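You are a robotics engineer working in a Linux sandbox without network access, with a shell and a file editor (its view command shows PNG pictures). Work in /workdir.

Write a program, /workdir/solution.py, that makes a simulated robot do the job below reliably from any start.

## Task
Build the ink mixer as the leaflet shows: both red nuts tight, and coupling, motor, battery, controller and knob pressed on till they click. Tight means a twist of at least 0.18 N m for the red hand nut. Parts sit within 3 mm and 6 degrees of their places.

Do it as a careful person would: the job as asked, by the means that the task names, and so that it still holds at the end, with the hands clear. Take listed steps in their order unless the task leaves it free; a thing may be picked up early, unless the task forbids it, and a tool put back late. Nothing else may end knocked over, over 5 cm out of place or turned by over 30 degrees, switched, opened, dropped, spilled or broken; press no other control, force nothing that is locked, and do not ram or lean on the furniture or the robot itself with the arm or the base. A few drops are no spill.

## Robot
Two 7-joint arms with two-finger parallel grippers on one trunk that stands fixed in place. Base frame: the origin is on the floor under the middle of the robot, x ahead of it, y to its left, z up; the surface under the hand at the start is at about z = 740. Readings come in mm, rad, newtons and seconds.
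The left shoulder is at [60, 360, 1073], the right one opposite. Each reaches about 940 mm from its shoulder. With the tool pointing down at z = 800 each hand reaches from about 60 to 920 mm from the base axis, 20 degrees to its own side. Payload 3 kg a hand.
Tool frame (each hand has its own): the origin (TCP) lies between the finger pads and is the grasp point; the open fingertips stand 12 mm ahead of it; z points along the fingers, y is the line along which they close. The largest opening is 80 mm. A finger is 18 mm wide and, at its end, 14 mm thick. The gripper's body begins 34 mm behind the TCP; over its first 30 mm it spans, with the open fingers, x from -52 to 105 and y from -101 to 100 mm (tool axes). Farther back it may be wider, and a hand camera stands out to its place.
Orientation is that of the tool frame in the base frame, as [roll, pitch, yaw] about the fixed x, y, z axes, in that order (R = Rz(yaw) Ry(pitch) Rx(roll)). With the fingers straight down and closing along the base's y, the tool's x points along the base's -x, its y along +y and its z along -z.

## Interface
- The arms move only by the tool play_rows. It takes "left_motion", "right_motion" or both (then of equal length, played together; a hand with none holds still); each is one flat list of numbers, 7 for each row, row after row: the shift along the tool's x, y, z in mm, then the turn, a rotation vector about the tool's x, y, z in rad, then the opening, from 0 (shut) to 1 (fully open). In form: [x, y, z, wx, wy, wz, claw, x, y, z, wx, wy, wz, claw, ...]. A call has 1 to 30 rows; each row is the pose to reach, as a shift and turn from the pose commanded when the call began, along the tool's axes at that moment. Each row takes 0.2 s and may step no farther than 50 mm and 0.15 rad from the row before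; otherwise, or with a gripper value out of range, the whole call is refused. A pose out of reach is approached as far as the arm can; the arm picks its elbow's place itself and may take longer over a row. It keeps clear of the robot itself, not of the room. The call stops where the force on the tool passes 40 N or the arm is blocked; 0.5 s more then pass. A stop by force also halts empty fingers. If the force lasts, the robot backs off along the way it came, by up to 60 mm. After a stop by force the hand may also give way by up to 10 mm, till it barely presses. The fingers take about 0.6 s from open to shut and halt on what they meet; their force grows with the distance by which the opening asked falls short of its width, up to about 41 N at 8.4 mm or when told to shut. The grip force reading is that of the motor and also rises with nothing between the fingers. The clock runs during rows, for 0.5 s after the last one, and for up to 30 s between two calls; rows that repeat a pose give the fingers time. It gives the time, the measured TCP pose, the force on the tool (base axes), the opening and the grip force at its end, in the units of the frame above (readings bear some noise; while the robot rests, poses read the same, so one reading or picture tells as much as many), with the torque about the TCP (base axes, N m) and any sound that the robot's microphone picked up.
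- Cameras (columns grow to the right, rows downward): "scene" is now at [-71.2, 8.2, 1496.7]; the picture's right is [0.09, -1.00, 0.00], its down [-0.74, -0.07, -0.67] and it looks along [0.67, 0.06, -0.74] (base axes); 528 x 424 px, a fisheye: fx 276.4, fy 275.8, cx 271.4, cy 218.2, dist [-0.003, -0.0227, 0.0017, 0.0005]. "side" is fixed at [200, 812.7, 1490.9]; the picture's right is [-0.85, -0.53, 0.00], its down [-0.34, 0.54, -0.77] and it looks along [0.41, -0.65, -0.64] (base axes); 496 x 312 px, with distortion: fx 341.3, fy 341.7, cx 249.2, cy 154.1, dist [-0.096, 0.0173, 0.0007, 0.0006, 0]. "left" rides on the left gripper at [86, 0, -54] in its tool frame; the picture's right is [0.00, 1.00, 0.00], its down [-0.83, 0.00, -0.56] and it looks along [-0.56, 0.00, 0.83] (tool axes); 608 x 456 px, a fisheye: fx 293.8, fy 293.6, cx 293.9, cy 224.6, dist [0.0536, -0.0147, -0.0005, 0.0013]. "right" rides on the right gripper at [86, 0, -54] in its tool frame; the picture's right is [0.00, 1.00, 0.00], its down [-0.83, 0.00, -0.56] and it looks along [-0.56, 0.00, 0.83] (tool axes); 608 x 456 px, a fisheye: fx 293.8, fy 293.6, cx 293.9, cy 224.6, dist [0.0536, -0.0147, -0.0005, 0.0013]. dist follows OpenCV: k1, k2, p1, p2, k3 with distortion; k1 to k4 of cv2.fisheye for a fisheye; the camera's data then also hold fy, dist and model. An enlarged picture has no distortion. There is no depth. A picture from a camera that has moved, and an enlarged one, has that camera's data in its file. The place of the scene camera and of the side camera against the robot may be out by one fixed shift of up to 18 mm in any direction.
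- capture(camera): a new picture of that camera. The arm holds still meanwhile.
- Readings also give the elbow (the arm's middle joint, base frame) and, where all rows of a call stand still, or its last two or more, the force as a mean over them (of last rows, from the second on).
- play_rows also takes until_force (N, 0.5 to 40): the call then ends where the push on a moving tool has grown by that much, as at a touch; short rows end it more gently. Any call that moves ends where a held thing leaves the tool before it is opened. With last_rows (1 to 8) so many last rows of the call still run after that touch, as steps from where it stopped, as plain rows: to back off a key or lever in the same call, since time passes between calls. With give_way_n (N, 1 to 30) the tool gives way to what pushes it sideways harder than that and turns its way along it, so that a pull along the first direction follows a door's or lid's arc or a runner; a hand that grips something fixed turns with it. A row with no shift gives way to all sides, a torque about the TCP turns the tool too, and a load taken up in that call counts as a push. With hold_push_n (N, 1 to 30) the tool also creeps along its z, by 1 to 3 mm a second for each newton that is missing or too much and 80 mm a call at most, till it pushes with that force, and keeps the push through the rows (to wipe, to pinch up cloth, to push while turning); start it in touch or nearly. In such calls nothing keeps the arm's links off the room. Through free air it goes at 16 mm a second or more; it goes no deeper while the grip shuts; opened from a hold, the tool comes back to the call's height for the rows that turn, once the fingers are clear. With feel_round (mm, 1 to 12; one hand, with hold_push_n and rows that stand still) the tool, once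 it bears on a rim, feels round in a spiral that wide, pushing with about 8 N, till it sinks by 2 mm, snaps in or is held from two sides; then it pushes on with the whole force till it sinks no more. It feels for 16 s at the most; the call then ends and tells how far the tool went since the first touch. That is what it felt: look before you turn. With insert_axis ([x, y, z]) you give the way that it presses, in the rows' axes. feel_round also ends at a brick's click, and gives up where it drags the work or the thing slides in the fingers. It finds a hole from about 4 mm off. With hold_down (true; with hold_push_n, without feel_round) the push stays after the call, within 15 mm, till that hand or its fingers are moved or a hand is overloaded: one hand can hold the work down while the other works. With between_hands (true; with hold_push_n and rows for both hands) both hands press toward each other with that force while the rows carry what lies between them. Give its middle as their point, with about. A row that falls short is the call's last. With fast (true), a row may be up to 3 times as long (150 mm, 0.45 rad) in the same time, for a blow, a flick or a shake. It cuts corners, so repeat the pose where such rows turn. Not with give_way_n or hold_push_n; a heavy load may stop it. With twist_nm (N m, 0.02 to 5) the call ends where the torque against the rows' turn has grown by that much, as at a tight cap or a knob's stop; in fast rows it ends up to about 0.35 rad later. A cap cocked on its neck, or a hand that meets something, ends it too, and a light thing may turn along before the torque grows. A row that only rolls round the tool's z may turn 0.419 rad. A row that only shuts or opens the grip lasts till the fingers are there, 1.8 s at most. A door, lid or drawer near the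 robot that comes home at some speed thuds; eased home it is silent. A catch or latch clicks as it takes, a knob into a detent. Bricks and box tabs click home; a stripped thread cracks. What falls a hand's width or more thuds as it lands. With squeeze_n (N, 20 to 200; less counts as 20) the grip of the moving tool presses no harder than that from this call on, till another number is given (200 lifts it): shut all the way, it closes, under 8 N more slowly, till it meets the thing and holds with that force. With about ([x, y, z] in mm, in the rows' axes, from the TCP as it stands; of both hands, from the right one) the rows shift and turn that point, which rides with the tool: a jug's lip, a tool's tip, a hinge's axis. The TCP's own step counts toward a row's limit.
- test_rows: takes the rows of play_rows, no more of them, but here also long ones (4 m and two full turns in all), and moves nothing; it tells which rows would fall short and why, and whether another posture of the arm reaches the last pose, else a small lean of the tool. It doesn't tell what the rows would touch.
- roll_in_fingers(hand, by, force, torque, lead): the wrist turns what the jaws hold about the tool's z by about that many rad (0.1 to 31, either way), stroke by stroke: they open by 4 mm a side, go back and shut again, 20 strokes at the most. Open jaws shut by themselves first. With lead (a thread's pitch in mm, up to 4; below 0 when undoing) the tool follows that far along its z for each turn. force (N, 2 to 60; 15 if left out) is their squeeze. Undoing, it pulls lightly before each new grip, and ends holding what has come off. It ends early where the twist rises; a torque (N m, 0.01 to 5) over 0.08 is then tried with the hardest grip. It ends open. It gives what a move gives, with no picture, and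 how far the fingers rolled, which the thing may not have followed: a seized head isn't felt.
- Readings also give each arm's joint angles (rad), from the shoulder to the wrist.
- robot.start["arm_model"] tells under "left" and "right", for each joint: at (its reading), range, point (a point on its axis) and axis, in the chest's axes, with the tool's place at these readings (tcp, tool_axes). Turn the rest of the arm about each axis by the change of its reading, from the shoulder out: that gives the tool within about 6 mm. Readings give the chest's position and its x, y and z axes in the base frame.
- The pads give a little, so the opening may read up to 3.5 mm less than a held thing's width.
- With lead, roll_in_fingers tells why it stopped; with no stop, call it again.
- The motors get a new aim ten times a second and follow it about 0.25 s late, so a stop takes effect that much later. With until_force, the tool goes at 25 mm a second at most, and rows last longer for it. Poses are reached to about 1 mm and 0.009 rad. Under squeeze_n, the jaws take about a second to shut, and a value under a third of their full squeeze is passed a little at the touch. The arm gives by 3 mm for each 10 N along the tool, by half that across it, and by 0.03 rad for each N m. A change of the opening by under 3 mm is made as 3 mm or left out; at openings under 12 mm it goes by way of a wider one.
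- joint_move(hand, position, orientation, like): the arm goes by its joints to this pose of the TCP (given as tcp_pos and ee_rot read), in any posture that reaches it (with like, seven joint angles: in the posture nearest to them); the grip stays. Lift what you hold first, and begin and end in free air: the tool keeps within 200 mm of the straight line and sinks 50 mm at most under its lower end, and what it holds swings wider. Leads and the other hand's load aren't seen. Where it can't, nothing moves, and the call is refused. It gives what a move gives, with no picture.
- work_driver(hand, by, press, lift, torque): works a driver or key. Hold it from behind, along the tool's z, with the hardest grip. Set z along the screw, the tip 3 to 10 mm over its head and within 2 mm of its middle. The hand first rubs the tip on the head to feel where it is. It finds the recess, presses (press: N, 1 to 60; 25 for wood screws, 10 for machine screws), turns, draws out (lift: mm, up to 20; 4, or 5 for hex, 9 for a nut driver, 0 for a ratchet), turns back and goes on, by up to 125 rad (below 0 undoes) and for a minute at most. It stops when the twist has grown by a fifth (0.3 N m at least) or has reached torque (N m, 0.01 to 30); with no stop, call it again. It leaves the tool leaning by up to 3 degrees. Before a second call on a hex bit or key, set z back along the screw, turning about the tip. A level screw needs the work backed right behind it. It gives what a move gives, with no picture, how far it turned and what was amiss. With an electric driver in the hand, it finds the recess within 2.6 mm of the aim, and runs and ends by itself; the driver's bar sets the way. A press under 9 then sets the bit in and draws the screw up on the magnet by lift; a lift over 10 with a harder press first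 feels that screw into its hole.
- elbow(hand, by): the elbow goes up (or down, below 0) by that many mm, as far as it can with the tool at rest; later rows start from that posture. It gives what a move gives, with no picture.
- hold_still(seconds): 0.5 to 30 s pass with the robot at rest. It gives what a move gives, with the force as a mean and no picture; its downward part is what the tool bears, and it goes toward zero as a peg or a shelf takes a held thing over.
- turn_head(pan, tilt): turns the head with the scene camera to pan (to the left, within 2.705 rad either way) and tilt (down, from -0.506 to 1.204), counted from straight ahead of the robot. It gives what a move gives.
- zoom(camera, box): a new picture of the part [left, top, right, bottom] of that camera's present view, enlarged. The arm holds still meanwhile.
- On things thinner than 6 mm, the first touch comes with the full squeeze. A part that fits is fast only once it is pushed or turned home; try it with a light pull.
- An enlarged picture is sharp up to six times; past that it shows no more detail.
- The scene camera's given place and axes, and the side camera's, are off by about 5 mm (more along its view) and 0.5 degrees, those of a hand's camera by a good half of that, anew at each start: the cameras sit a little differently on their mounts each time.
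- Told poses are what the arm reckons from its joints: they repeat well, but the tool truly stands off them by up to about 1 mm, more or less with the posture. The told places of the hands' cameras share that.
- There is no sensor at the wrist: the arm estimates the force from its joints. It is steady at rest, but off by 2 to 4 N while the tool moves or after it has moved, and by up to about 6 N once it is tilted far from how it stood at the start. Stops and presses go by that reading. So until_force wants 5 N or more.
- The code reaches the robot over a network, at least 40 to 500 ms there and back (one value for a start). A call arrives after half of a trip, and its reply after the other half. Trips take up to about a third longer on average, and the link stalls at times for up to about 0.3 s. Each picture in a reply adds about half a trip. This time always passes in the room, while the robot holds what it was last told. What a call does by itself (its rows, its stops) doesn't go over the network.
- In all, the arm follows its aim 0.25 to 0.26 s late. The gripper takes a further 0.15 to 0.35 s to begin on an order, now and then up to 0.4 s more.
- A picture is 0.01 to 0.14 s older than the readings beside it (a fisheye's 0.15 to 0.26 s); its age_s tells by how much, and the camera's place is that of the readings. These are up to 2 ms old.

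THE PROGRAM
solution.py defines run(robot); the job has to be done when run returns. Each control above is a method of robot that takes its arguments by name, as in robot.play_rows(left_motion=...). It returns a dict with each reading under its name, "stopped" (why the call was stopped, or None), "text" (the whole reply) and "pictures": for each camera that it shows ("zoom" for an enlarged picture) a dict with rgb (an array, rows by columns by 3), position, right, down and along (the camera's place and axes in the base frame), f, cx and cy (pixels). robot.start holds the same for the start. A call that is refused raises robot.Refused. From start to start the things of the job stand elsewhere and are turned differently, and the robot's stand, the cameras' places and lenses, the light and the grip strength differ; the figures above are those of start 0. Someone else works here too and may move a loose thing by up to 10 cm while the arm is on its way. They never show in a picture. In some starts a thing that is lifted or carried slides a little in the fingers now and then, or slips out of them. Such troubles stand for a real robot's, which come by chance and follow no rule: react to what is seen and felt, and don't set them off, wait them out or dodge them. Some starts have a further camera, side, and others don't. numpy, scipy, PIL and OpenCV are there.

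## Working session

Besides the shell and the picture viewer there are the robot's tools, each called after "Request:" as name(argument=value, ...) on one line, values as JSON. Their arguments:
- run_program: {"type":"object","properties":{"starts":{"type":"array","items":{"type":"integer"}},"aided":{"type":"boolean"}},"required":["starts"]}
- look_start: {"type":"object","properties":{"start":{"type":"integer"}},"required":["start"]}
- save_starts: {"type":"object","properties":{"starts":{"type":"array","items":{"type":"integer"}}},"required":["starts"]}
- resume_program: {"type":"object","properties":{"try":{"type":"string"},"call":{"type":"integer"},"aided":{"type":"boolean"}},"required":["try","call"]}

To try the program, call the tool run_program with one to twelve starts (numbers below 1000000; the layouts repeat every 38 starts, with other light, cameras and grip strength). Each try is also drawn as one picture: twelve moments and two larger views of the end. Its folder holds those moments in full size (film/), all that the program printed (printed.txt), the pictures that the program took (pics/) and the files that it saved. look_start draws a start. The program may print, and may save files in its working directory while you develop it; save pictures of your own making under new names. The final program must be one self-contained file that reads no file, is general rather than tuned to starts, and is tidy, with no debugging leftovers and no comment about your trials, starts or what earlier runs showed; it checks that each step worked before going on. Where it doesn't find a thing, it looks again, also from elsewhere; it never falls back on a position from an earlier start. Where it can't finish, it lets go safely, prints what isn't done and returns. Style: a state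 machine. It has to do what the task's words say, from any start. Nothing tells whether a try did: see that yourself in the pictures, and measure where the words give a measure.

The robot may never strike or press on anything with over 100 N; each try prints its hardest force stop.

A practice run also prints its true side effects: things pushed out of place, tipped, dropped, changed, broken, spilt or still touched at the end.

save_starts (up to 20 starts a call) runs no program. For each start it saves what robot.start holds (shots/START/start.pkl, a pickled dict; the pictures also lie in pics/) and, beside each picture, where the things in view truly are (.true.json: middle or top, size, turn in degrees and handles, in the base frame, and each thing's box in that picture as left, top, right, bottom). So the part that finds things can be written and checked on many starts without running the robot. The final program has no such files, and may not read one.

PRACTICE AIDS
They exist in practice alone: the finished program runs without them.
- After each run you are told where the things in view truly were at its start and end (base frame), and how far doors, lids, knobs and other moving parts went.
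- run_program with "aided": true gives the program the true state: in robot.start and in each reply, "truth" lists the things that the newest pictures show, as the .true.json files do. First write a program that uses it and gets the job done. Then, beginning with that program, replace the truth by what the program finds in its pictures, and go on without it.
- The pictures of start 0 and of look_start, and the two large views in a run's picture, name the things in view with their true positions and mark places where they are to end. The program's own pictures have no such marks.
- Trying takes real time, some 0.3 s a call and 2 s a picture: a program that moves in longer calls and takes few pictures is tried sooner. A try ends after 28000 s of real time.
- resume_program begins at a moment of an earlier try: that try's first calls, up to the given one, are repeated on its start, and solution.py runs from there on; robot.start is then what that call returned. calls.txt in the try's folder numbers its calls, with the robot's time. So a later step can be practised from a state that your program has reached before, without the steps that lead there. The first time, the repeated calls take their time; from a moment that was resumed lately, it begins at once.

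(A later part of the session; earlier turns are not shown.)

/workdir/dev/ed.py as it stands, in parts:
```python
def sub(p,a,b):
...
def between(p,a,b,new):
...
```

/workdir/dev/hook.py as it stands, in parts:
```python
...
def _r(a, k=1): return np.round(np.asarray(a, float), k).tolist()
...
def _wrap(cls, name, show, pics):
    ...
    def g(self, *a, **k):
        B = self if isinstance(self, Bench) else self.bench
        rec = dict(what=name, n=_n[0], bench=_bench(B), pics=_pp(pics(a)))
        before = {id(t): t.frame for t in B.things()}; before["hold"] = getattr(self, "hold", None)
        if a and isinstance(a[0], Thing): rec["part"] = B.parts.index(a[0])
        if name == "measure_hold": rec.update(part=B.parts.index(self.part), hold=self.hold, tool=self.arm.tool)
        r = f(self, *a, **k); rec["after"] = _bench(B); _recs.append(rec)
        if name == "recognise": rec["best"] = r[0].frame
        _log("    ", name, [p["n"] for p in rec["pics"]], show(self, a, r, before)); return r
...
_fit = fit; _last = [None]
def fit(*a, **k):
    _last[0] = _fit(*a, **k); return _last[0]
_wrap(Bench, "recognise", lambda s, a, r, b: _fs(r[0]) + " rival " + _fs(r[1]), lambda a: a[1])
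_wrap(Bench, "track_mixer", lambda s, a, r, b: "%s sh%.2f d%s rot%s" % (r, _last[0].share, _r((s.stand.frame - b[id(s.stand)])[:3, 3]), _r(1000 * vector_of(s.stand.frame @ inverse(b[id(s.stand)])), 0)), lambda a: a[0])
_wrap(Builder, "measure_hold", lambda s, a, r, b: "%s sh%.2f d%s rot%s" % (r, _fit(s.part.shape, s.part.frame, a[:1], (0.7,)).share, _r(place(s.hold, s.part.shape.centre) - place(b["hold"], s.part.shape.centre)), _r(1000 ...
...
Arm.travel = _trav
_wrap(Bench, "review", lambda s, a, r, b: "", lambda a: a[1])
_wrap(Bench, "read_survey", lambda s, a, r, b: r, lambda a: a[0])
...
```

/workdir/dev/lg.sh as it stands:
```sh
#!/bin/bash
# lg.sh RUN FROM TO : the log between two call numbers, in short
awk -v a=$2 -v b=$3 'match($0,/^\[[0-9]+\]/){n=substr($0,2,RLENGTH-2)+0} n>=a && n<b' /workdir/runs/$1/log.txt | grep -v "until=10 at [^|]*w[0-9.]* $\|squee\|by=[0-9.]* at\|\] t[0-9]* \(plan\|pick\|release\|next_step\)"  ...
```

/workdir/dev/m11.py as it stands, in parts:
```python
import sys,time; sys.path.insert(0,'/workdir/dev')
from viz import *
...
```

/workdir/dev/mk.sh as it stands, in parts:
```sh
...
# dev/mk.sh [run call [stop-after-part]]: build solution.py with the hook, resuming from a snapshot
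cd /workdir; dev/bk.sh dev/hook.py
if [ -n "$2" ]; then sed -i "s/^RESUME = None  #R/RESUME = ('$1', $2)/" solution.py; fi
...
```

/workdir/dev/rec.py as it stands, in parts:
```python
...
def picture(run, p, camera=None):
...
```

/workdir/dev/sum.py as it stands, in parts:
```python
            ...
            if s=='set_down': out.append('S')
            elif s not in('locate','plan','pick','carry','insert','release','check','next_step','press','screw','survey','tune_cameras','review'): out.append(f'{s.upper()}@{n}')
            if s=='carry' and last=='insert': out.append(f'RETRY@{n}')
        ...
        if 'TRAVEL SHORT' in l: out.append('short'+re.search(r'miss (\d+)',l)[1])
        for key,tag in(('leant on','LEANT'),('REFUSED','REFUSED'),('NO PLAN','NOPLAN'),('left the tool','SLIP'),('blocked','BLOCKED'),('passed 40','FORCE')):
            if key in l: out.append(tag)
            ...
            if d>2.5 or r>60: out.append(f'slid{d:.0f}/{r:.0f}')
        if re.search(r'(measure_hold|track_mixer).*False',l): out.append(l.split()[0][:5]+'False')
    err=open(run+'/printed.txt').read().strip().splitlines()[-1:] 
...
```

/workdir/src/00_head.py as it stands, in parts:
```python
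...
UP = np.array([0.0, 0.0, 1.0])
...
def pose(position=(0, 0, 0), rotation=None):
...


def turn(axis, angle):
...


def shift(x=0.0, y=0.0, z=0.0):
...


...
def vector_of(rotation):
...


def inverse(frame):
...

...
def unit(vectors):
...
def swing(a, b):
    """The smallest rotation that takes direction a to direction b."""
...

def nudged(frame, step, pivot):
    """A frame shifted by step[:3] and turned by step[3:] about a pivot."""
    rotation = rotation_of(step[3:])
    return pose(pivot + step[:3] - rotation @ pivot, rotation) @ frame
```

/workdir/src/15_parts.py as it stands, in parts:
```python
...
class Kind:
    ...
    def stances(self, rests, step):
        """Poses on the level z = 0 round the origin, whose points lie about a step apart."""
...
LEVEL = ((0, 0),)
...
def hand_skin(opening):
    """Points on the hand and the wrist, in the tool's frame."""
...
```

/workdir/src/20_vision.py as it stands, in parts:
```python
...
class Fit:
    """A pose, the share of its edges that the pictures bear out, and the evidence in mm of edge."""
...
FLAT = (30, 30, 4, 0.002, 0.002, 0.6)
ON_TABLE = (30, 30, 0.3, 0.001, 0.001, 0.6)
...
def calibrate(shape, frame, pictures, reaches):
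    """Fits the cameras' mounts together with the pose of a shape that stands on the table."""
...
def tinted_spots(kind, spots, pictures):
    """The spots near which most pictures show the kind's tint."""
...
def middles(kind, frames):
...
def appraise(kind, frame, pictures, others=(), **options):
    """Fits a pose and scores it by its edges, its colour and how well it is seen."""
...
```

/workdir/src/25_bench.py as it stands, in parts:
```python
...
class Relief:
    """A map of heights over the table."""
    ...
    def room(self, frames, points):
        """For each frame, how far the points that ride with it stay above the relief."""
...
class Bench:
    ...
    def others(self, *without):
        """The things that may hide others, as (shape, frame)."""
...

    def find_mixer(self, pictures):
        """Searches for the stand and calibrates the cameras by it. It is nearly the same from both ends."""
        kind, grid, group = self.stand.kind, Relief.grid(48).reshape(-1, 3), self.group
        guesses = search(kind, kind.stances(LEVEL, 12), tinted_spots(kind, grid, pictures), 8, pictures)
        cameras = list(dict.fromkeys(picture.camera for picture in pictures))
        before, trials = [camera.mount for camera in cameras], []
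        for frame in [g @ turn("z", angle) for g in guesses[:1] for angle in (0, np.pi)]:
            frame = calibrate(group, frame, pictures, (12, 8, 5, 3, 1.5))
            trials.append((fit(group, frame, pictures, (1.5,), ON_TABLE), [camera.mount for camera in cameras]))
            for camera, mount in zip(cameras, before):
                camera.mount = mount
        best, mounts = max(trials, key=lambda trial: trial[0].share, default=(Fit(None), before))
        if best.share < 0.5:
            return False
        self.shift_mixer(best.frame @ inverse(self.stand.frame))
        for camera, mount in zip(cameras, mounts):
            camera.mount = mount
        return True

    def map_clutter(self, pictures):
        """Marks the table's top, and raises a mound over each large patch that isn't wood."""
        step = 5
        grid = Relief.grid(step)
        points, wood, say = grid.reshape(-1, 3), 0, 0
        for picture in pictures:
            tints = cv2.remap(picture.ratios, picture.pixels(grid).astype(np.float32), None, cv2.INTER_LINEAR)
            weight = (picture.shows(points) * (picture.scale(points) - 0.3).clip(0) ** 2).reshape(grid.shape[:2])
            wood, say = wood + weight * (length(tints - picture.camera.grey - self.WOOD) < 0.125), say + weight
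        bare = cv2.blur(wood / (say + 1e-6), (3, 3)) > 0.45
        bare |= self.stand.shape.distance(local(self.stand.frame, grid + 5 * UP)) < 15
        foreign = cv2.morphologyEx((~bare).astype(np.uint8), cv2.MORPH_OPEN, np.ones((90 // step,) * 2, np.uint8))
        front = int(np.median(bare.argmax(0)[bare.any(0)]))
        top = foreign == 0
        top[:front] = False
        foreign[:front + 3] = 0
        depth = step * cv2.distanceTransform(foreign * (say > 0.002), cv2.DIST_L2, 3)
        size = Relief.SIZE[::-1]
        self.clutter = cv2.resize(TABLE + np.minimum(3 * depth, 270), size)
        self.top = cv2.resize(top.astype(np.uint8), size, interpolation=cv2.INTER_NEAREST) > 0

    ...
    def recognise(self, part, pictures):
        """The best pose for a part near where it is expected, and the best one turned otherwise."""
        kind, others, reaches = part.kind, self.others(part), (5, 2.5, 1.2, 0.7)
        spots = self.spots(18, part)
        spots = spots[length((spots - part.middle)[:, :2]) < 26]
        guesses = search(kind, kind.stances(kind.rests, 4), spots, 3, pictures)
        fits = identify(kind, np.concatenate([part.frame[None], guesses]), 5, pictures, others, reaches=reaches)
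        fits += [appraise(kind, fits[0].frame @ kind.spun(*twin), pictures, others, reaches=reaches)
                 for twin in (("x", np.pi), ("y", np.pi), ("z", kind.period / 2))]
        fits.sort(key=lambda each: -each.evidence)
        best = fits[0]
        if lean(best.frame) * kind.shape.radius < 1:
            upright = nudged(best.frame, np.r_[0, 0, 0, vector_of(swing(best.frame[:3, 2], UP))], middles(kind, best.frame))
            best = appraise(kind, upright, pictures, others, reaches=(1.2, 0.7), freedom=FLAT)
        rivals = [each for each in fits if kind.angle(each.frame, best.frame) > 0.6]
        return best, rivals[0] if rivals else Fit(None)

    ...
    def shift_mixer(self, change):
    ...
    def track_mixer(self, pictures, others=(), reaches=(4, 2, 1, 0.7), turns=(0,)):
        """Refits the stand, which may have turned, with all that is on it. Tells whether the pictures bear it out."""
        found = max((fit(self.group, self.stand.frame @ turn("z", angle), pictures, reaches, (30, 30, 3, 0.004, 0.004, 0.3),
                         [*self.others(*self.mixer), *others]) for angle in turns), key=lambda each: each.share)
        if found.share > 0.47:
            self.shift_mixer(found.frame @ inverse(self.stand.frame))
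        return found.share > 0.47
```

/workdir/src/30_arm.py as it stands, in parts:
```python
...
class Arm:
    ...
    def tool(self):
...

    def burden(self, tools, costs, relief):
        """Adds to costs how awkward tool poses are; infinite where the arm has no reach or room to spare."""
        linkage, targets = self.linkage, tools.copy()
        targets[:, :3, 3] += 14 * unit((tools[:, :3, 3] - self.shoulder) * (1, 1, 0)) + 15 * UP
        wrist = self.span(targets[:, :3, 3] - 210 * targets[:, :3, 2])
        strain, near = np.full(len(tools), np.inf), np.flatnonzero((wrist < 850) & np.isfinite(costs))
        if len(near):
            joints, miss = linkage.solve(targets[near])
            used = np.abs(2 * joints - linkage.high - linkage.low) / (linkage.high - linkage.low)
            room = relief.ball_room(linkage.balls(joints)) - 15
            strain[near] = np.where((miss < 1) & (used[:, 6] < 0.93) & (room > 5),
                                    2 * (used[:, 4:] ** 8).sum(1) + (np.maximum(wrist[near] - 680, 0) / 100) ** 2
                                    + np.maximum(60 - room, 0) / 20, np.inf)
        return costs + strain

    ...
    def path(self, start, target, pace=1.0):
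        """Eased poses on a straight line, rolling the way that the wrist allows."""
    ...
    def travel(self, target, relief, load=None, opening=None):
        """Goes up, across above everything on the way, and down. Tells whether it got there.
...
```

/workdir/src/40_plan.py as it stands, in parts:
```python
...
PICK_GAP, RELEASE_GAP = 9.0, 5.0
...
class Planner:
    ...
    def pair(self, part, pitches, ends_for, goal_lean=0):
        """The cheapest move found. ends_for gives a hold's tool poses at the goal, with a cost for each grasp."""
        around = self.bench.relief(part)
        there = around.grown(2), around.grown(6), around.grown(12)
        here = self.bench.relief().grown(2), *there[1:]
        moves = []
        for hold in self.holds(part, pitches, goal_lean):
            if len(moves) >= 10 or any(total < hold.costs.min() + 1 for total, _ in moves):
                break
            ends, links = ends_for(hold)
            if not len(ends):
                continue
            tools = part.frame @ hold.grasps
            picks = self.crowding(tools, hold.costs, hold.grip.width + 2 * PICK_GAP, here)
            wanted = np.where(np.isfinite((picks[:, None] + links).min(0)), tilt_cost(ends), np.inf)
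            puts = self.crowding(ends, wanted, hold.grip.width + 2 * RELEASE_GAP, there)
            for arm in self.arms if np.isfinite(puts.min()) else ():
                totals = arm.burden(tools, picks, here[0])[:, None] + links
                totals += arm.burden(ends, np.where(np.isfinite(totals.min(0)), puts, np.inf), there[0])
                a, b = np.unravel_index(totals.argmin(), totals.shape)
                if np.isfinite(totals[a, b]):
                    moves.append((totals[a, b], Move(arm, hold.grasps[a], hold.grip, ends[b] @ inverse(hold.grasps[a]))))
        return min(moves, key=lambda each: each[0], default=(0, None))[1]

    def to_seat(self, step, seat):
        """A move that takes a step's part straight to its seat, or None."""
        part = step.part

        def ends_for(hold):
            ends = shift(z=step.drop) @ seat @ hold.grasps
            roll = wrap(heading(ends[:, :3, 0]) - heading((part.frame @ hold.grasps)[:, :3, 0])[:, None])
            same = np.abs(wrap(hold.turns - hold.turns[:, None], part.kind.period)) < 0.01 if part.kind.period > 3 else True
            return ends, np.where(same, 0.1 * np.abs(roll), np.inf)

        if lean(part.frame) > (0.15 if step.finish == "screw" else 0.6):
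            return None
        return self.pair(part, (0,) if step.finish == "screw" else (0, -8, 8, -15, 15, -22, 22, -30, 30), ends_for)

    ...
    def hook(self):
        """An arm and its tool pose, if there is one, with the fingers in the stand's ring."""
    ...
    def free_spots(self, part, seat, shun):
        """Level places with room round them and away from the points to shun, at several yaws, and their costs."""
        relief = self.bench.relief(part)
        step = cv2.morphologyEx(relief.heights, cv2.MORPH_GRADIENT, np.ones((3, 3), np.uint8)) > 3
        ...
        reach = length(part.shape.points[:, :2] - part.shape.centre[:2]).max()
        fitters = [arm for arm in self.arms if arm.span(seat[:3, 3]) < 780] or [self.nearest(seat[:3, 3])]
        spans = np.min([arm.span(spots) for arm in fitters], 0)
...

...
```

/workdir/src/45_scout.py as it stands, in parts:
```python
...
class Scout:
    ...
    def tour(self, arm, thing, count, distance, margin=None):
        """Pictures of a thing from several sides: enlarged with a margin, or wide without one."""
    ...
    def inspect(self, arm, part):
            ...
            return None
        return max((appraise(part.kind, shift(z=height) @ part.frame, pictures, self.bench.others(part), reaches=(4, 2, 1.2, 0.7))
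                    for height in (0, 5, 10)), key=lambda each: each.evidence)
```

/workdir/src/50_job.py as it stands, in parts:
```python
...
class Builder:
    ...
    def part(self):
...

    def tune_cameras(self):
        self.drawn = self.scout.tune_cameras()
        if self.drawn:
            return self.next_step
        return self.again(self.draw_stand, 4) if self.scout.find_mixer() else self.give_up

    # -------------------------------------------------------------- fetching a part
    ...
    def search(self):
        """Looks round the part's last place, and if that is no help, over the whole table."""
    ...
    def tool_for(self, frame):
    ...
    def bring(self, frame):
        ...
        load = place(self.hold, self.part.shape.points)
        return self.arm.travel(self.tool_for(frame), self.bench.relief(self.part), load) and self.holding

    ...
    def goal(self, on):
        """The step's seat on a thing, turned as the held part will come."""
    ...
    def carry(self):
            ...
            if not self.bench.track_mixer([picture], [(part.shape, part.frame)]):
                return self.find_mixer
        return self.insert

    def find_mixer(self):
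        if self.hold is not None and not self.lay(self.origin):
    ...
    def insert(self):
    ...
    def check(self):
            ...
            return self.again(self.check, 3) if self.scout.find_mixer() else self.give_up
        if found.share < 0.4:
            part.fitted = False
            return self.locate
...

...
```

```bash
cd /workdir && cat > /tmp/e.py <<'EOF'
import sys; sys.path.insert(0,'/workdir/dev')
from ed import *
sub('src/00_head.py','def nudged(frame, step, pivot):','''def upright(frame, pivot):
    """A frame turned about a pivot till its z axis is vertical."""
    return nudged(frame, np.r_[0, 0, 0, vector_of(swing(frame[:3, 2], UP))], pivot)


def nudged(frame, step, pivot):''')
B='src/25_bench.py'
between(B,'    def find_mixer(self','    def map_clutter','''    def find_mixer(self, pictures):
        """Searches for the stand, which is nearly the same from both ends. Tells whether it is in the pictures."""
        kind, grid = self.stand.kind, Relief.grid(48).reshape(-1, 3)
        guesses = search(kind, kind.stances(LEVEL, 12), tinted_spots(kind, grid, pictures), 8, pictures)
        return self.tune([guess @ turn("z", angle) for guess in guesses[:1] for angle in (0, np.pi)], pictures, (12, 8, 5, 3, 1.5))

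    def tune(self, guesses, pictures, reaches):
        """Calibrates cameras on the mixer, from the best of some guesses at its pose. Tells whether it is there."""
        cameras, group = list(dict.fromkeys(picture.camera for picture in pictures)), self.group
        before, trials = [camera.mount for camera in cameras], []
        for guess in guesses:
            frame = calibrate(group, guess, pictures, reaches)
            trials.append((fit(group, frame, pictures, reaches[-1:], ON_TABLE), [camera.mount for camera in cameras]))
            for camera, mount in zip(cameras, before):
                camera.mount = mount
        best, mounts = max(trials, key=lambda trial: trial[0].share, default=(Fit(None), before))
        if best.share < 0.5:
            return False
        self.shift_mixer(best.frame @ inverse(self.stand.frame))
        for camera, mount in zip(cameras, mounts):
            camera.mount = mount
        return True

''')
sub(B,'''            upright = nudged(best.frame, np.r_[0, 0, 0, vector_of(swing(best.frame[:3, 2], UP))], middles(kind, best.frame))
            best = appraise(kind, upright, pictures''','''            best = appraise(kind, upright(best.frame, middles(kind, best.frame)), pictures''')
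sub(B,'''        found = max((fit(self.group, self.stand.frame @ turn("z", angle),''','''        level = upright(self.stand.frame, self.stand.middle)
        found = max((fit(self.group, level @ turn("z", angle),''')
S='src/45_scout.py'
between(S,'    def tune_cameras','    def find_mixer','''    def tune_cameras(self):
        """Calibrates each camera closely on the stand. Tells whether it was where it was thought to be."""
        stand = self.bench.stand
        return any([self.bench.tune([stand.frame], self.tour(arm, stand, 3, 170, 0), (5, 3, 1.5, 1, 0.7)) for arm in self.arms[::-1]])

''')
between(S,'        return max((appraise(part.kind, shift(z=height)',None,'''        others, reaches = self.bench.others(part), (4, 2, 1.2, 0.7)
        straight = appraise(part.kind, upright(part.frame, part.middle), pictures, others, reaches=reaches, freedom=FLAT)
        free = max((appraise(part.kind, shift(z=height) @ part.frame, pictures, others, reaches=reaches) for height in (0, 5, 10)),
                   key=lambda each: each.evidence)
        return free if free.evidence > straight.evidence + 4 + 0.03 * straight.extent else straight
''')
A='src/30_arm.py'
sub(A,'''    def burden(self, tools, costs, relief):
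        """Adds to costs how awkward tool poses are; infinite where the arm has no reach or room to spare."""''','''    def burden(self, tools, costs, relief, spare=14):
        """Adds to costs how awkward tool poses are; infinite where the arm has no room or no reach to spare."""''')
sub(A,'14 * unit((tools[:, :3, 3] - self.shoulder) * (1, 1, 0)) + 15 * UP','spare * (unit((tools[:, :3, 3] - self.shoulder) * (1, 1, 0)) + UP)')
P='src/40_plan.py'
sub(P,'puts, np.inf), there[0])','puts, np.inf), there[0], 30)')
sub(P,'< 780] or','< 720] or')
sub(P,'''    def to_seat(self''','''    def allows(self, arm, tool, part, opening):
        """Whether an arm reaches a tool pose with the hand touching nothing but a part."""
        relief = self.bench.relief(part)
        return relief.room(tool[None], hand_skin(opening))[0] > -1 and np.isfinite(arm.burden(tool[None], np.zeros(1), relief)[0])

    def to_seat(self''')
J='src/50_job.py'
sub(J,'return self.arm.travel(self.tool_for(frame)','return self.holding and self.arm.travel(self.tool_for(frame)')
sub(J,'''                return self.find_mixer
        return self.insert
''','''                return self.find_mixer
        end = self.tool_for(shift(z=step.drop) @ self.goal(step.socket))
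        return self.insert if self.planner.allows(arm, end, part, arm.width + RELEASE_GAP) else self.put_back
''')
sub(J,'if found.share < 0.4:\n            part.fitted = False','if found.share < (0.3 if step.fast else 0.4):\n            part.fitted = False')
H='dev/hook.py'
sub(H,'''_wrap(Bench, "review",''','''_wrap(Bench, "tune", lambda s, a, r, b: "%s sh%.2f d%s" % (r, _last[0].share, _r((s.stand.frame - b[id(s.stand)])[:3, 3])), lambda a: a[1])
_wrap(Bench, "review",''')
sub(H,'''(r, _last[0].share, _r((s.stand.frame - b[id(s.stand)])[:3, 3]), _r(1000''','''(r, max(f.share for f in _lasts[-7 if len(_lasts) > 6 and k7[0] else -1:]), _r((s.stand.frame - b[id(s.stand)])[:3, 3]), _r(1000''')
sub(H,'''    _last[0] = _fit(*a, **k); return _last[0]''','''    _last[0] = _fit(*a, **k); _lasts.append(_last[0]); del _lasts[:-7]; return _last[0]
_lasts, k7 = [], [False]''')
sub(H,'''        r = f(self, *a, **k); rec["after"]''','''        k7[0] = "turns" in k
        r = f(self, *a, **k); rec["after"]''')
sub('dev/sum.py',"'survey','tune_cameras','review')","'survey','tune_cameras','review','clear_lane')")
sub('dev/sum.py',"('passed 40','FORCE')","('passed its limit','FORCE'),('out of reach','REACH')")
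sub('dev/sum.py',"(measure_hold|track_mixer)","(measure_hold|track_mixer|tune )")
EOF
python3 /tmp/e.py && dev/mk.sh
```

```text
(no output)
```

Request:
run_program(starts=[42,51,60,75,63,55])

```text
start 42: the program ran to its end; ended at 1648 s after 550 calls; force stops 0; side effects: none; picture: runs/024_start42/film.png
truly, at the start (base frame, mm): mixer stand middle [718.0, 182.0, 801.0], turned 175.0 degrees; mixing beaker middle [790.0, 691.0, 779.0], turned -149.0 degrees; stirring paddle middle [760.0, 585.0, 806.0], turned 126.0 degrees; splash lid middle [761.0, 373.0, 756.0], turned -17.0 degrees; spacer tube middle [701.0, 492.0, 792.0], turned 89.0 degrees; spacer tube middle [630.0, 614.0, 792.0], turned -55.0 degrees; mixer bridge middle [747.0, -60.0, 756.0], turned -91.0 degrees; shaft bush middle [585.0, 683.0, 748.0], turned -97.0 degrees; red hand nut middle [558.0, 128.0, 749.0], turned -130.0 degrees; red hand nut middle [479.0, -179.0, 749.0], turned 142.0 degrees; drive coupling middle [497.0, 643.0, 749.0], turned -102.0 degrees; mixer motor middle [461.0, 447.0, 764.0], turned 23.0 degrees; battery pack middle [732.0, -213.0, 763.0], turned 35.0 degrees; speed controller middle [584.0, -4.0, 763.0], turned 26.0 degrees; speed knob middle [463.0, -65.0, 749.0], turned -11.0 degrees; mixer parts board middle [672.0, -83.0, 744.0], turned -91.0 degrees
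truly, at the end (base frame, mm): mixer stand middle [531.0, 177.0, 801.0], turned 164.0 degrees; mixing beaker middle [540.0, 174.0, 789.0], turned -165.0 degrees; stirring paddle middle [540.0, 174.0, 816.0], turned 119.0 degrees; splash lid middle [540.0, 175.0, 826.0], turned -17.0 degrees; spacer tube middle [459.0, 198.0, 798.0], turned 89.0 degrees; spacer tube middle [603.0, 156.0, 798.0], turned -59.0 degrees; mixer bridge middle [530.0, 177.0, 850.0], turned 164.0 degrees; shaft bush middle [539.0, 174.0, 852.0], turned -121.0 degrees; red hand nut middle [603.0, 156.0, 861.0], turned 91.0 degrees; red hand nut middle [459.0, 197.0, 861.0], turned 132.0 degrees; drive coupling middle [540.0, 174.0, 872.0], turned -106.0 degrees; mixer motor middle [540.0, 174.0, 894.0], turned 119.0 degrees; battery pack middle [524.0, 120.0, 872.0], turned -16.0 degrees; speed controller middle [555.0, 228.0, 868.0], turned 164.0 degrees; speed knob middle [555.0, 228.0, 883.0], turned -87.0 degrees; yellow t-shirt middle [425.0, -483.0, 772.0], its own corners (two of the hem, then the upper outer ends) [[420.0, -404.0, 741.0], [429.0, -476.0, 741.0], [326.0, -532.0, 741.0], [501.0, -428.0, 741.0]], the middle of its top edge [402.0, -567.0, 745.0], 21% lying open

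start 51: the program ran to its end; ended at 1642 s after 541 calls; force stops 1, the hardest at 43 N; side effects: none; picture: runs/024_start51/film.png
truly, at the start (base frame, mm): mixer stand middle [649.0, 89.0, 801.0], turned 177.0 degrees; mixing beaker middle [581.0, 444.0, 783.0], turned 179.0 degrees; stirring paddle middle [610.0, 685.0, 757.0], turned 98.0 degrees; splash lid middle [796.0, 337.0, 756.0], turned -95.0 degrees; spacer tube middle [788.0, 556.0, 792.0], turned 172.0 degrees; spacer tube middle [739.0, 541.0, 792.0], turned 174.0 degrees; mixer bridge middle [828.0, -204.0, 756.0], turned 92.0 degrees; shaft bush middle [598.0, 511.0, 756.0], turned -116.0 degrees; red hand nut middle [528.0, -26.0, 757.0], turned 134.0 degrees; red hand nut middle [457.0, -160.0, 749.0], turned 64.0 degrees; drive coupling middle [519.0, 577.0, 749.0], turned -177.0 degrees; mixer motor middle [589.0, 290.0, 772.0], turned -44.0 degrees; battery pack middle [672.0, -314.0, 763.0], turned 70.0 degrees; speed controller middle [621.0, -69.0, 763.0], turned 65.0 degrees; speed knob middle [432.0, -228.0, 749.0], turned -43.0 degrees; mixer parts board middle [680.0, -175.0, 744.0], turned -90.0 degrees
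truly, at the end (base frame, mm): mixer stand middle [531.0, 126.0, 801.0], turned -179.0 degrees; mixing beaker middle [541.0, 126.0, 789.0], turned -180.0 degrees; stirring paddle middle [542.0, 125.0, 816.0], turned 151.0 degrees; splash lid middle [542.0, 126.0, 826.0], turned -94.0 degrees; spacer tube middle [456.0, 125.0, 798.0], turned 173.0 degrees; spacer tube middle [606.0, 128.0, 798.0], turned 175.0 degrees; mixer bridge middle [531.0, 126.0, 850.0], turned -179.0 degrees; shaft bush middle [542.0, 125.0, 852.0], turned -104.0 degrees; red hand nut middle [456.0, 125.0, 861.0], turned 108.0 degrees; red hand nut middle [606.0, 128.0, 861.0], turned 44.0 degrees; drive coupling middle [542.0, 125.0, 872.0], turned -179.0 degrees; mixer motor middle [541.0, 126.0, 894.0], turned 69.0 degrees; battery pack middle [542.0, 70.0, 872.0], turned 2.0 degrees; speed controller middle [540.0, 182.0, 868.0], turned -179.0 degrees; speed knob middle [540.0, 182.0, 883.0], turned -28.0 degrees; yellow t-shirt middle [424.0, -583.0, 772.0], its own corners (two of the hem, then the upper outer ends) [[420.0, -504.0, 741.0], [428.0, -576.0, 741.0], [326.0, -632.0, 741.0], [501.0, -528.0, 741.0]], the middle of its top edge [402.0, -667.0, 745.0], 21% lying open

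start 60: the program ran to its end; ended at 2154 s after 657 calls; force stops 1, the hardest at 42 N; side effects: none; picture: runs/024_start60/film.png
truly, at the start (base frame, mm): mixer stand middle [803.0, 130.0, 801.0], turned 83.0 degrees; mixing beaker middle [783.0, 545.0, 783.0], turned -176.0 degrees; stirring paddle middle [839.0, 463.0, 806.0], turned -127.0 degrees; splash lid middle [840.0, 316.0, 756.0], turned 60.0 degrees; spacer tube middle [676.0, 617.0, 752.0], turned 6.0 degrees; spacer tube middle [622.0, 464.0, 792.0], turned 159.0 degrees; mixer bridge middle [817.0, -203.0, 756.0], turned 95.0 degrees; shaft bush middle [772.0, 429.0, 756.0], turned 123.0 degrees; red hand nut middle [533.0, -64.0, 754.0], turned -98.0 degrees; red hand nut middle [653.0, -212.0, 757.0], turned 89.0 degrees; drive coupling middle [580.0, 521.0, 757.0], turned 0.0 degrees; mixer motor middle [453.0, 298.0, 764.0], turned 26.0 degrees; battery pack middle [690.0, -275.0, 768.0], turned -90.0 degrees; speed controller middle [613.0, -111.0, 763.0], turned -34.0 degrees; speed knob middle [416.0, -146.0, 749.0], turned 30.0 degrees; mixer parts board middle [730.0, -175.0, 744.0], turned -90.0 degrees
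truly, at the end (base frame, mm): mixer stand middle [560.0, 126.0, 801.0], turned 59.0 degrees; mixing beaker middle [556.0, 116.0, 789.0], turned -177.0 degrees; stirring paddle middle [554.0, 117.0, 816.0], turned -136.0 degrees; splash lid middle [556.0, 117.0, 826.0], turned -76.0 degrees; spacer tube middle [521.0, 61.0, 798.0], turned -53.0 degrees; spacer tube middle [599.0, 190.0, 798.0], turned 159.0 degrees; mixer bridge middle [560.0, 126.0, 850.0], turned 59.0 degrees; shaft bush middle [555.0, 117.0, 852.0], turned 124.0 degrees; red hand nut middle [598.0, 190.0, 861.0], turned -25.0 degrees; red hand nut middle [522.0, 61.0, 861.0], turned 45.0 degrees; drive coupling middle [554.0, 117.0, 872.0], turned -1.0 degrees; mixer motor middle [555.0, 118.0, 894.0], turned -46.0 degrees; battery pack middle [507.0, 146.0, 872.0], turned -121.0 degrees; speed controller middle [603.0, 89.0, 868.0], turned 59.0 degrees; speed knob middle [603.0, 89.0, 883.0], turned 29.0 degrees; yellow t-shirt middle [474.0, -583.0, 772.0], its own corners (two of the hem, then the upper outer ends) [[470.0, -504.0, 741.0], [478.0, -576.0, 741.0], [376.0, -632.0, 741.0], [551.0, -528.0, 741.0]], the middle of its top edge [452.0, -667.0, 745.0], 21% lying open

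start 75: the program ran to its end; ended at 1527 s after 498 calls; force stops 2, the hardest at 40 N; side effects: none; picture: runs/024_start75/film.png
truly, at the start (base frame, mm): mixer stand middle [709.0, 12.0, 801.0], turned -90.0 degrees; mixing beaker middle [570.0, 304.0, 783.0], turned 175.0 degrees; stirring paddle middle [769.0, 312.0, 806.0], turned -7.0 degrees; splash lid middle [682.0, 203.0, 756.0], turned 153.0 degrees; spacer tube middle [586.0, 435.0, 792.0], turned -83.0 degrees; spacer tube middle [613.0, 361.0, 792.0], turned 128.0 degrees; mixer bridge middle [755.0, -250.0, 756.0], turned -90.0 degrees; shaft bush middle [783.0, 465.0, 752.0], turned -64.0 degrees; red hand nut middle [522.0, -93.0, 749.0], turned 98.0 degrees; red hand nut middle [613.0, -271.0, 757.0], turned 51.0 degrees; drive coupling middle [519.0, 416.0, 757.0], turned -76.0 degrees; mixer motor middle [471.0, 142.0, 764.0], turned 166.0 degrees; battery pack middle [652.0, -440.0, 760.0], turned 64.0 degrees; speed controller middle [622.0, -134.0, 763.0], turned 60.0 degrees; speed knob middle [512.0, -416.0, 757.0], turned -4.0 degrees; mixer parts board middle [680.0, -275.0, 744.0], turned -90.0 degrees
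truly, at the end (base frame, mm): mixer stand middle [637.0, 15.0, 801.0], turned -93.0 degrees; mixing beaker middle [638.0, 25.0, 789.0], turned 112.0 degrees; stirring paddle middle [637.0, 25.0, 816.0], turned -1.0 degrees; splash lid middle [638.0, 25.0, 826.0], turned 151.0 degrees; spacer tube middle [633.0, -60.0, 798.0], turned -86.0 degrees; spacer tube middle [641.0, 90.0, 798.0], turned 125.0 degrees; mixer bridge middle [636.0, 15.0, 850.0], turned -93.0 degrees; shaft bush middle [637.0, 24.0, 852.0], turned 132.0 degrees; red hand nut middle [641.0, 90.0, 861.0], turned 70.0 degrees; red hand nut middle [633.0, -60.0, 861.0], turned 10.0 degrees; drive coupling middle [637.0, 25.0, 872.0], turned -76.0 degrees; mixer motor middle [637.0, 25.0, 894.0], turned -63.0 degrees; battery pack middle [693.0, 22.0, 872.0], turned 87.0 degrees; speed controller middle [581.0, 28.0, 868.0], turned -93.0 degrees; speed knob middle [581.0, 28.0, 883.0], turned -3.0 degrees; yellow t-shirt middle [424.0, -683.0, 772.0], its own corners (two of the hem, then the upper outer ends) [[420.0, -604.0, 741.0], [428.0, -676.0, 741.0], [326.0, -732.0, 741.0], [501.0, -628.0, 741.0]], the middle of its top edge [402.0, -767.0, 745.0], 21% lying open

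start 63: the program ran to its end; ended at 1762 s after 616 calls; force stops 1, the hardest at 40 N; side effects: none; picture: runs/024_start63/film.png
truly, at the start (base frame, mm): mixer stand middle [774.0, 141.0, 801.0], turned 178.0 degrees; mixing beaker middle [757.0, 637.0, 779.0], turned 127.0 degrees; stirring paddle middle [747.0, 531.0, 806.0], turned 108.0 degrees; splash lid middle [856.0, 340.0, 756.0], turned -128.0 degrees; spacer tube middle [833.0, 545.0, 792.0], turned -148.0 degrees; spacer tube middle [747.0, 455.0, 792.0], turned 85.0 degrees; mixer bridge middle [850.0, -91.0, 756.0], turned -91.0 degrees; shaft bush middle [883.0, 593.0, 756.0], turned 52.0 degrees; red hand nut middle [643.0, 28.0, 757.0], turned 59.0 degrees; red hand nut middle [681.0, -123.0, 757.0], turned 124.0 degrees; drive coupling middle [614.0, 566.0, 757.0], turned 130.0 degrees; mixer motor middle [673.0, 345.0, 772.0], turned 87.0 degrees; battery pack middle [796.0, -275.0, 761.0], turned -43.0 degrees; speed controller middle [737.0, -128.0, 763.0], turned -63.0 degrees; speed knob middle [630.0, -273.0, 753.0], turned 64.0 degrees; tag bundle middle [725.0, -470.0, 754.0], turned -90.0 degrees
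truly, at the end (base frame, mm): mixer stand middle [528.0, 145.0, 801.0], turned -171.0 degrees; mixing beaker middle [539.0, 147.0, 789.0], turned 46.0 degrees; stirring paddle middle [539.0, 148.0, 816.0], turned 114.0 degrees; splash lid middle [539.0, 148.0, 826.0], turned -135.0 degrees; spacer tube middle [454.0, 134.0, 798.0], turned -154.0 degrees; spacer tube middle [602.0, 157.0, 798.0], turned 78.0 degrees; mixer bridge middle [528.0, 145.0, 850.0], turned -171.0 degrees; shaft bush middle [539.0, 148.0, 852.0], turned 114.0 degrees; red hand nut middle [454.0, 134.0, 861.0], turned 53.0 degrees; red hand nut middle [602.0, 157.0, 861.0], turned 96.0 degrees; drive coupling middle [539.0, 148.0, 872.0], turned 128.0 degrees; mixer motor middle [538.0, 147.0, 894.0], turned -97.0 degrees; battery pack middle [547.0, 91.0, 872.0], turned -171.0 degrees; speed controller middle [529.0, 202.0, 868.0], turned -171.0 degrees; speed knob middle [529.0, 202.0, 883.0], turned 107.0 degrees; yellow t-shirt middle [525.0, -533.0, 772.0], its own corners (two of the hem, then the upper outer ends) [[520.0, -454.0, 741.0], [529.0, -526.0, 741.0], [426.0, -582.0, 741.0], [601.0, -478.0, 741.0]], the middle of its top edge [502.0, -617.0, 745.0], 21% lying open

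start 55: the program ran to its end; ended at 1484 s after 511 calls; force stops 2, the hardest at 40 N; side effects: none; picture: runs/024_start55/film.png
truly, at the start (base frame, mm): mixer stand middle [682.0, 59.0, 801.0], turned -8.0 degrees; mixing beaker middle [685.0, 539.0, 779.0], turned -156.0 degrees; stirring paddle middle [824.0, 385.0, 806.0], turned 52.0 degrees; splash lid middle [843.0, 252.0, 756.0], turned -4.0 degrees; spacer tube middle [694.0, 334.0, 792.0], turned -93.0 degrees; spacer tube middle [754.0, 397.0, 792.0], turned 109.0 degrees; mixer bridge middle [817.0, -253.0, 756.0], turned -97.0 degrees; shaft bush middle [663.0, 428.0, 756.0], turned 39.0 degrees; red hand nut middle [496.0, -95.0, 749.0], turned 64.0 degrees; red hand nut middle [648.0, -193.0, 757.0], turned 120.0 degrees; drive coupling middle [523.0, 397.0, 749.0], turned 94.0 degrees; mixer motor middle [513.0, 219.0, 764.0], turned 103.0 degrees; battery pack middle [690.0, -325.0, 768.0], turned -90.0 degrees; speed controller middle [547.0, -154.0, 760.0], turned 91.0 degrees; speed knob middle [495.0, -188.0, 749.0], turned 37.0 degrees; mixer parts board middle [730.0, 365.0, 752.0], turned -90.0 degrees
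truly, at the end (base frame, mm): mixer stand middle [607.0, 55.0, 801.0], turned -10.0 degrees; mixing beaker middle [597.0, 57.0, 789.0], turned 164.0 degrees; stirring paddle middle [596.0, 57.0, 816.0], turned 80.0 degrees; splash lid middle [597.0, 57.0, 826.0], turned -164.0 degrees; spacer tube middle [533.0, 68.0, 798.0], turned -88.0 degrees; spacer tube middle [680.0, 42.0, 798.0], turned 98.0 degrees; mixer bridge middle [607.0, 55.0, 850.0], turned -10.0 degrees; shaft bush middle [597.0, 56.0, 852.0], turned 35.0 degrees; red hand nut middle [681.0, 42.0, 861.0], turned 22.0 degrees; red hand nut middle [533.0, 68.0, 861.0], turned 94.0 degrees; drive coupling middle [596.0, 57.0, 872.0], turned 95.0 degrees; mixer motor middle [598.0, 57.0, 894.0], turned 95.0 degrees; battery pack middle [607.0, 112.0, 872.0], turned -10.0 degrees; speed controller middle [588.0, 2.0, 868.0], turned -10.0 degrees; speed knob middle [588.0, 2.0, 883.0], turned 46.0 degrees; yellow t-shirt middle [474.0, -633.0, 772.0], its own corners (two of the hem, then the upper outer ends) [[470.0, -554.0, 741.0], [478.0, -626.0, 741.0], [376.0, -682.0, 741.0], [551.0, -578.0, 741.0]], the middle of its top edge [452.0, -717.0, 745.0], 21% lying open
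```

```bash
cd /workdir; python3 dev/sum.py 024; grep -H "passed its limit" runs/024_*/log.txt | cut -c6-100
```

```text
024_start42 t1642 nut@27 S DRAW_STAND@48 beak@77 padd@109 lid@131 spac@154 f brid@201 bush@223 nut@250 f coup@307 moto@331 S batt@371 REACH REACH S REACH REACH f REACH REACH REACH REACH short152 REACH REACH REACH short25 cont@435 REACH REACH REACH REACH knob@478 S S FINISH@549 
024_start51 t1637 DRAW_STAND@27 beak@57 padd@87 S SLIP short378 PUT_BACK@101 DROPPED@101 SEARCH@101 S lid@152 spac@174 f brid@221 bush@244 nut@270 coup@328 f moto@356 S FORCE batt@399 S f cont@446 knob@478 SLIP heard:thud short426 PUT_BACK@493 DROPPED@493 SEARCH@493 f FINISH@540 
024_start55 t1476 DRAW_STAND@27 beak@57 padd@91 SLIP short234 PUT_BACK@104 DROPPED@104 SEARCH@104 S FORCE lid@153 spac@178 SLIP short369 PUT_BACK@213 DROPPED@213 SEARCH@213 brid@242 bush@264 nut@290 f coup@349 f moto@373 S FORCE batt@414 cont@439 slid14/208 knob@471 f FINISH@508 
024_start60 t2145 DRAW_STAND@27 FORCE beak@58 padd@90 lid@112 spac@135 PICK_FAILED@143 SEARCH@148 S brid@220 f bush@247 nut@274 S S SEARCH@348 SEARCH@357 SEARCH@383 SEARCH@412 SEARCH@439 coup@494 moto@516 S batt@560 cont@588 knob@619 f FINISH@654 
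024_start63 t1757 DRAW_STAND@27 FORCE DRAW_STAND@39 beak@69 padd@103 lid@125 spac@147 brid@190 S bush@235 S SLIP short237 PUT_BACK@249 DROPPED@249 SEARCH@249 SLIP short522 PUT_BACK@269 DROPPED@269 SEARCH@269 nut@300 f coup@359 moto@385 SEARCH@390 S batt@441 S cont@489 S SLIP PUT_BACK@534 DROPPED@534 SEARCH@534 knob@578 FINISH@615 
024_start75 t1521 DRAW_STAND@27 FORCE beak@57 padd@90 lid@113 spac@137 brid@181 bush@205 S nut@245 coup@301 moto@325 S FORCE batt@372 S cont@424 knob@461 f FINISH@497 
024_start51/log.txt:     #375 l  at [581.0, 359.0, 805.7] F[-4.0, 7.0, 8.0] w58.1 row 1 (left h
024_start55/log.txt:     #142 l squee=200 at [563.1, 555.6, 822.6] F[0.0, 3.0, 1.0] w12.0 row 1
024_start55/log.txt:     #391 l  at [600.9, 270.9, 805.7] F[2.0, 4.0, 3.0] w57.8 row 1 (left ha
024_start60/log.txt:     #36 l  at [557.3, 115.6, 782.0] F[6.0, -4.0, 2.0] w24.4 row 28 (left h
024_start63/log.txt:     #36 l  at [679.4, 144.5, 771.7] F[-4.0, -4.0, 0.0] w26.0 row 13 (left 
024_start75/log.txt:     #36 l  at [636.4, 27.6, 770.8] F[-2.0, -1.0, -1.0] w25.8 row 10 (left 
024_start75/log.txt:     #347 r  at [419.9, 10.8, 801.5] F[2.0, 1.0, 1.0] w57.8 row 1 (right ha
```

```bash
cd /workdir && dev/lg.sh 024_start42 371 478 | cut -c1-260 | sed 's/hand out of reach, approached as far as the arm can/OOR/' | cut -c1-170; echo; dev/lg.sh 024_start60 274 475 | cut -c1-150
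```

```text
[371] t1231 locate battery
recognise [377, 381] [720.7, -196.6, 763.3] L89.9 sh0.83 ev255 sc0.61 rival [742.1, -228.5, 766.5] L96.1 sh0.56 ev92 sc0.40
STAGE right w50 z22 tilt -30->52 lean 90->8 to [580.0, -167.0]
[389] t1272 set_down battery
measure_hold [393] True sh0.97 d[-0.4, 0.2, -0.3] rot[-3.0, -15.0, 3.0]
#394 r until=8 at [579.7, -168.8, 777.2] F[0.0, -2.0, -1.0] w49.9 
#395 r until=5 at [580.7, -168.0, 771.2] F[0.0, -0.0, -0.0] w49.9 row 7: TOUCH
[397] t1286 locate battery
recognise [401, 405] [581.0, -169.1, 748.4] L0.1 sh0.80 ev264 sc0.47 rival [580.6, -168.4, 785.7] L178.3 sh0.73 ev160 sc0.40
SEAT right w50 z32 tilt -15->-15 lean 0->0 to [525.0, 121.0]
[413] t1320 carry battery
measure_hold [417] True sh0.87 d[0.2, 0.2, 0.3] rot[0.0, -12.0, 1.0]
track_mixer [417] True sh0.68 d[-0.8, -0.7, -0.3] rot[-2.0, 0.0, 1.0]
[417] t1326 insert battery
#419 r until=7 at [525.1, 120.8, 890.3] F[-2.0, -2.0, 0.0] w49.5 row 2: TOUCH
#420 r hold_=10 feel_=4 at [524.6, 120.2, 889.2] F[-0.0, -2.0, 1.0] w49.5 went: [-0.4, -0.6, -1.0] | row 3: SANK
#421 r until=7 at [524.7, 120.4, 889.0] F[-0.0, -2.0, 1.0] w49.5 row 1: TOUCH
[421] t1337 press battery
#422 r until=30 at [524.8, 120.6, 884.6] F[-1.0, -0.0, 1.0] w49.5 heard: snap | row 21: TOUCH
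[424] t1344 check battery
#429 r  at [510.5, 113.8, 958.3] F[-1.0, -2.0, 1.0] w79.6 right OOR: row 11 (row 11: joint 1 at its end (1 is at the shoulder); short by 2.0 m
#431 r  at [515.4, 114.1, 958.0] F[-2.0, -1.0, -0.0] w79.6 right OOR: row 5 (row 5: joint 1 at its end (1 is at the shoulder); short by 2.0 mm
TRAVEL SHORT right miss 152 to [526.0, 121.0, 957.0] tilt 9 joints [2.86, -1.24, -1.61, 1.79, -1.38, 1.37, -0.58]
#432 r  at [520.7, 115.5, 959.1] F[-2.0, -1.0, 0.0] w79.6 right OOR: row 4 (row 4: joint 1 at its end (1 is at the shoulder); short by 4.0 mm 
#434 r  at [522.6, 115.8, 958.4] F[-1.0, -0.0, -0.0] w79.6 right OOR: row 2 (row 2: joint 1 at its end (1 is at the shoulder); short by 3.0 mm
TRAVEL SHORT right miss 25 to [524.0, 122.0, 957.0] tilt 9 joints [2.86, -1.34, -1.56, 1.74, -1.38, 1.42, -0.45]
track_mixer [428, 435] True sh0.70 d[0.3, -0.1, 0.5] rot[4.0, -2.0, -2.0]
seat error [0.1, 0.1, -0.0] [524.6, 119.6, 852.3] L0.1 sh0.77 ev262 sc0.41 fast
[435] t1364 locate controller
recognise [439, 443] [585.0, -4.4, 748.2] L0.0 sh0.79 ev167 sc0.58 rival [584.8, -4.5, 770.3] L179.4 sh0.83 ev151 sc0.60
recognise [439, 443, 448] [584.6, -4.6, 748.4] L0.1 sh0.83 ev277 sc0.66 rival [584.5, -4.5, 770.6] L179.2 sh0.84 ev239 sc0.66
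recognise [439, 443, 448, 452] [584.7, -4.5, 748.7] L0.0 sh0.82 ev361 sc0.69 rival [584.6, -4.4, 770.7] L179.4 sh0.84 ev318 sc0.69
SEAT left w40 z24 tilt 22->22 lean 0->0 to [556.0, 227.0]
[463] t1432 carry controller
measure_hold [466] True sh0.53 d[-0.2, -0.0, 0.4] rot[1.0, -9.0, -1.0]
track_mixer [466] True sh0.85 d[-0.4, 0.7, -0.1] rot[-1.0, 5.0, 3.0]
[466] t1441 insert controller
#468 l until=7 at [555.5, 229.0, 878.1] F[0.0, -2.0, 2.0] w39.4 row 2: TOUCH
[468] t1445 press controller
#469 l until=30 at [555.8, 228.7, 876.5] F[1.0, 0.0, 2.0] w39.4 heard: snap | row 15: TOUCH
[471] t1452 check controller
track_mixer [475, 478] True sh0.75 d[0.9, -0.9, -0.0] rot[-4.0, -2.0, -2.0]
seat error [0.4, -0.2, -0.7] [555.8, 228.2, 851.5] L0.0 sh0.77 ev115 sc0.52 fast

[274] t784 locate nut
recognise [278, 280] [652.7, -211.9, 748.0] L0.0 sh0.84 ev124 sc0.61 rival [651.9, -211.4, 770.7] L172.4 sh0.43 ev11 sc0.32
SEAT right w28 z14 tilt 0->0 lean 0->0 to [522.0, 61.0]
[287] t823 carry nut
measure_hold [289] True sh0.72 d[-0.0, -0.0, 0.3] rot[-0.0, 12.0, 0.0]
track_mixer [289] True sh0.68 d[-0.4, -0.3, -0.6] rot[-1.0, 2.0, -0.0]
[289] t827 insert nut
#291 r until=7 at [521.7, 60.7, 872.8] F[2.0, -1.0, -0.0] w27.8 row 2: TOUCH
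[291] t832 screw nut
#292 r by=31 lead=1.25 torqu=0.3 at [521.6, 60.6, 869.2] F[2.0, -1.0, 1.0] w44.1 fingers rolled: 18.326 | strokes: 7
#293 r by=31 lead=1.25 torqu=0.3 at [521.4, 61.1, 866.3] F[1.0, -1.0, 0.0] w44.1 fingers rolled: 15.708 | strokes: 6
#294 r by=31 lead=1.25 torqu=0.3 at [521.6, 60.6, 865.0] F[0.0, -2.0, 0.0] w43.2 fingers rolled: 3.648 | strokes: 4 | stopped: TWIST
[296] t1000 check nut
track_mixer [298, 300] True sh0.72 d[-0.1, 0.4, 0.0] rot[2.0, -1.0, -1.0]
seat error [-0.2, -0.2, -1.1] [521.8, 60.8, 851.9] L0.0 sh0.79 ev112 sc0.59 fast
[300] t1010 locate nut
recognise [303, 306] [541.4, -65.2, 754.2] L89.9 sh0.82 ev107 sc0.60 rival [519.9, -60.3, 753.7] L82.0 sh0.41 ev2 sc0.29
STAGE right w28 z9 tilt 12->12 lean 90->90 to [414.0, -24.0]
[313] t1042 set_down nut
measure_hold [316] True sh0.83 d[-0.2, 0.2, 0.5] rot[0.0, 1.0, 1.0]
#317 r until=8 at [420.2, -30.4, 763.7] F[1.0, -1.0, 1.0] w27.0 
#318 r until=5 at [420.6, -30.4, 757.2] F[1.0, -0.0, 1.0] w27.0 row 7: TOUCH
[320] t1058 locate nut
recognise [324, 326] [413.9, -24.0, 754.0] L90.0 sh0.78 ev102 sc0.56 rival [431.0, -36.8, 753.3] L87.6 sh0.40 ev-0 sc0.29
STAGE left w28 z18 tilt 30->-31 lean 90->29 to [599.0, 374.0]
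[337] t1098 set_down nut
measure_hold [340] True sh0.77 d[-0.3, -0.0, 0.2] rot[-0.0, -14.0, 0.0]
#341 l until=8 at [600.2, 368.6, 773.3] F[3.0, -2.0, -0.0] w27.0 
#342 l until=5 at [600.4, 368.9, 769.5] F[2.0, -3.0, -0.0] w27.0 row 6: TOUCH
[344] t1112 locate nut
recognise [346, 348] [603.4, 380.2, 761.6] L95.9 sh0.33 ev-15 sc0.23 rival [586.0, 382.1, 761.4] L91.1 sh0.33 ev-18 sc0.23
[348] t1123 search nut
review [350, 352, 355, 357] 
found nut? cou(581,521 L1) mot(453,298 L89) bat(690,-275 L1) con(613,-111 L0) kno(416,-146 L2)
[357] t1156 locate nut
[357] t1156 search nut
review [359, 361, 363, 365, 367, 369, 372, 374, 376, 378, 380, 383] 
found nut? cou(581,521 L1) mot(453,298 L89) bat(690,-275 L1) con(613,-111 L0) kno(416,-146 L2)
[383] t1222 locate nut
[383] t1222 search nut
review [386, 388, 390, 392, 394, 396, 401, 403, 405, 407, 409, 412] 
found nut? cou(581,521 L1) mot(453,298 L89) bat(690,-275 L1) con(613,-111 L0) kno(416,-146 L2)
[412] t1298 locate nut
[412] t1298 search nut
review [415, 417, 419, 421, 423, 425, 428, 430, 432, 434, 436, 439] 
found nut? cou(581,521 L1) mot(453,298 L89) bat(690,-275 L1) con(613,-111 L0) kno(416,-146 L2)
[439] t1372 locate nut
[439] t1372 search nut
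review [442, 444, 446, 448, 450, 452, 457, 459, 461, 463, 465, 468] 
found nut(598,380 L2) cou(581,521 L1) mot(453,298 L89) bat(690,-275 L1) con(613,-111 L0) kno(416,-146 L2)
[468] t1449 locate nut
recognise [471, 475] [598.5, 379.9, 748.5] L0.0 sh0.76 ev102 sc0.50 rival [597.5, 379.8, 772.1] L175.3 sh0.44 ev13 sc0.29
```

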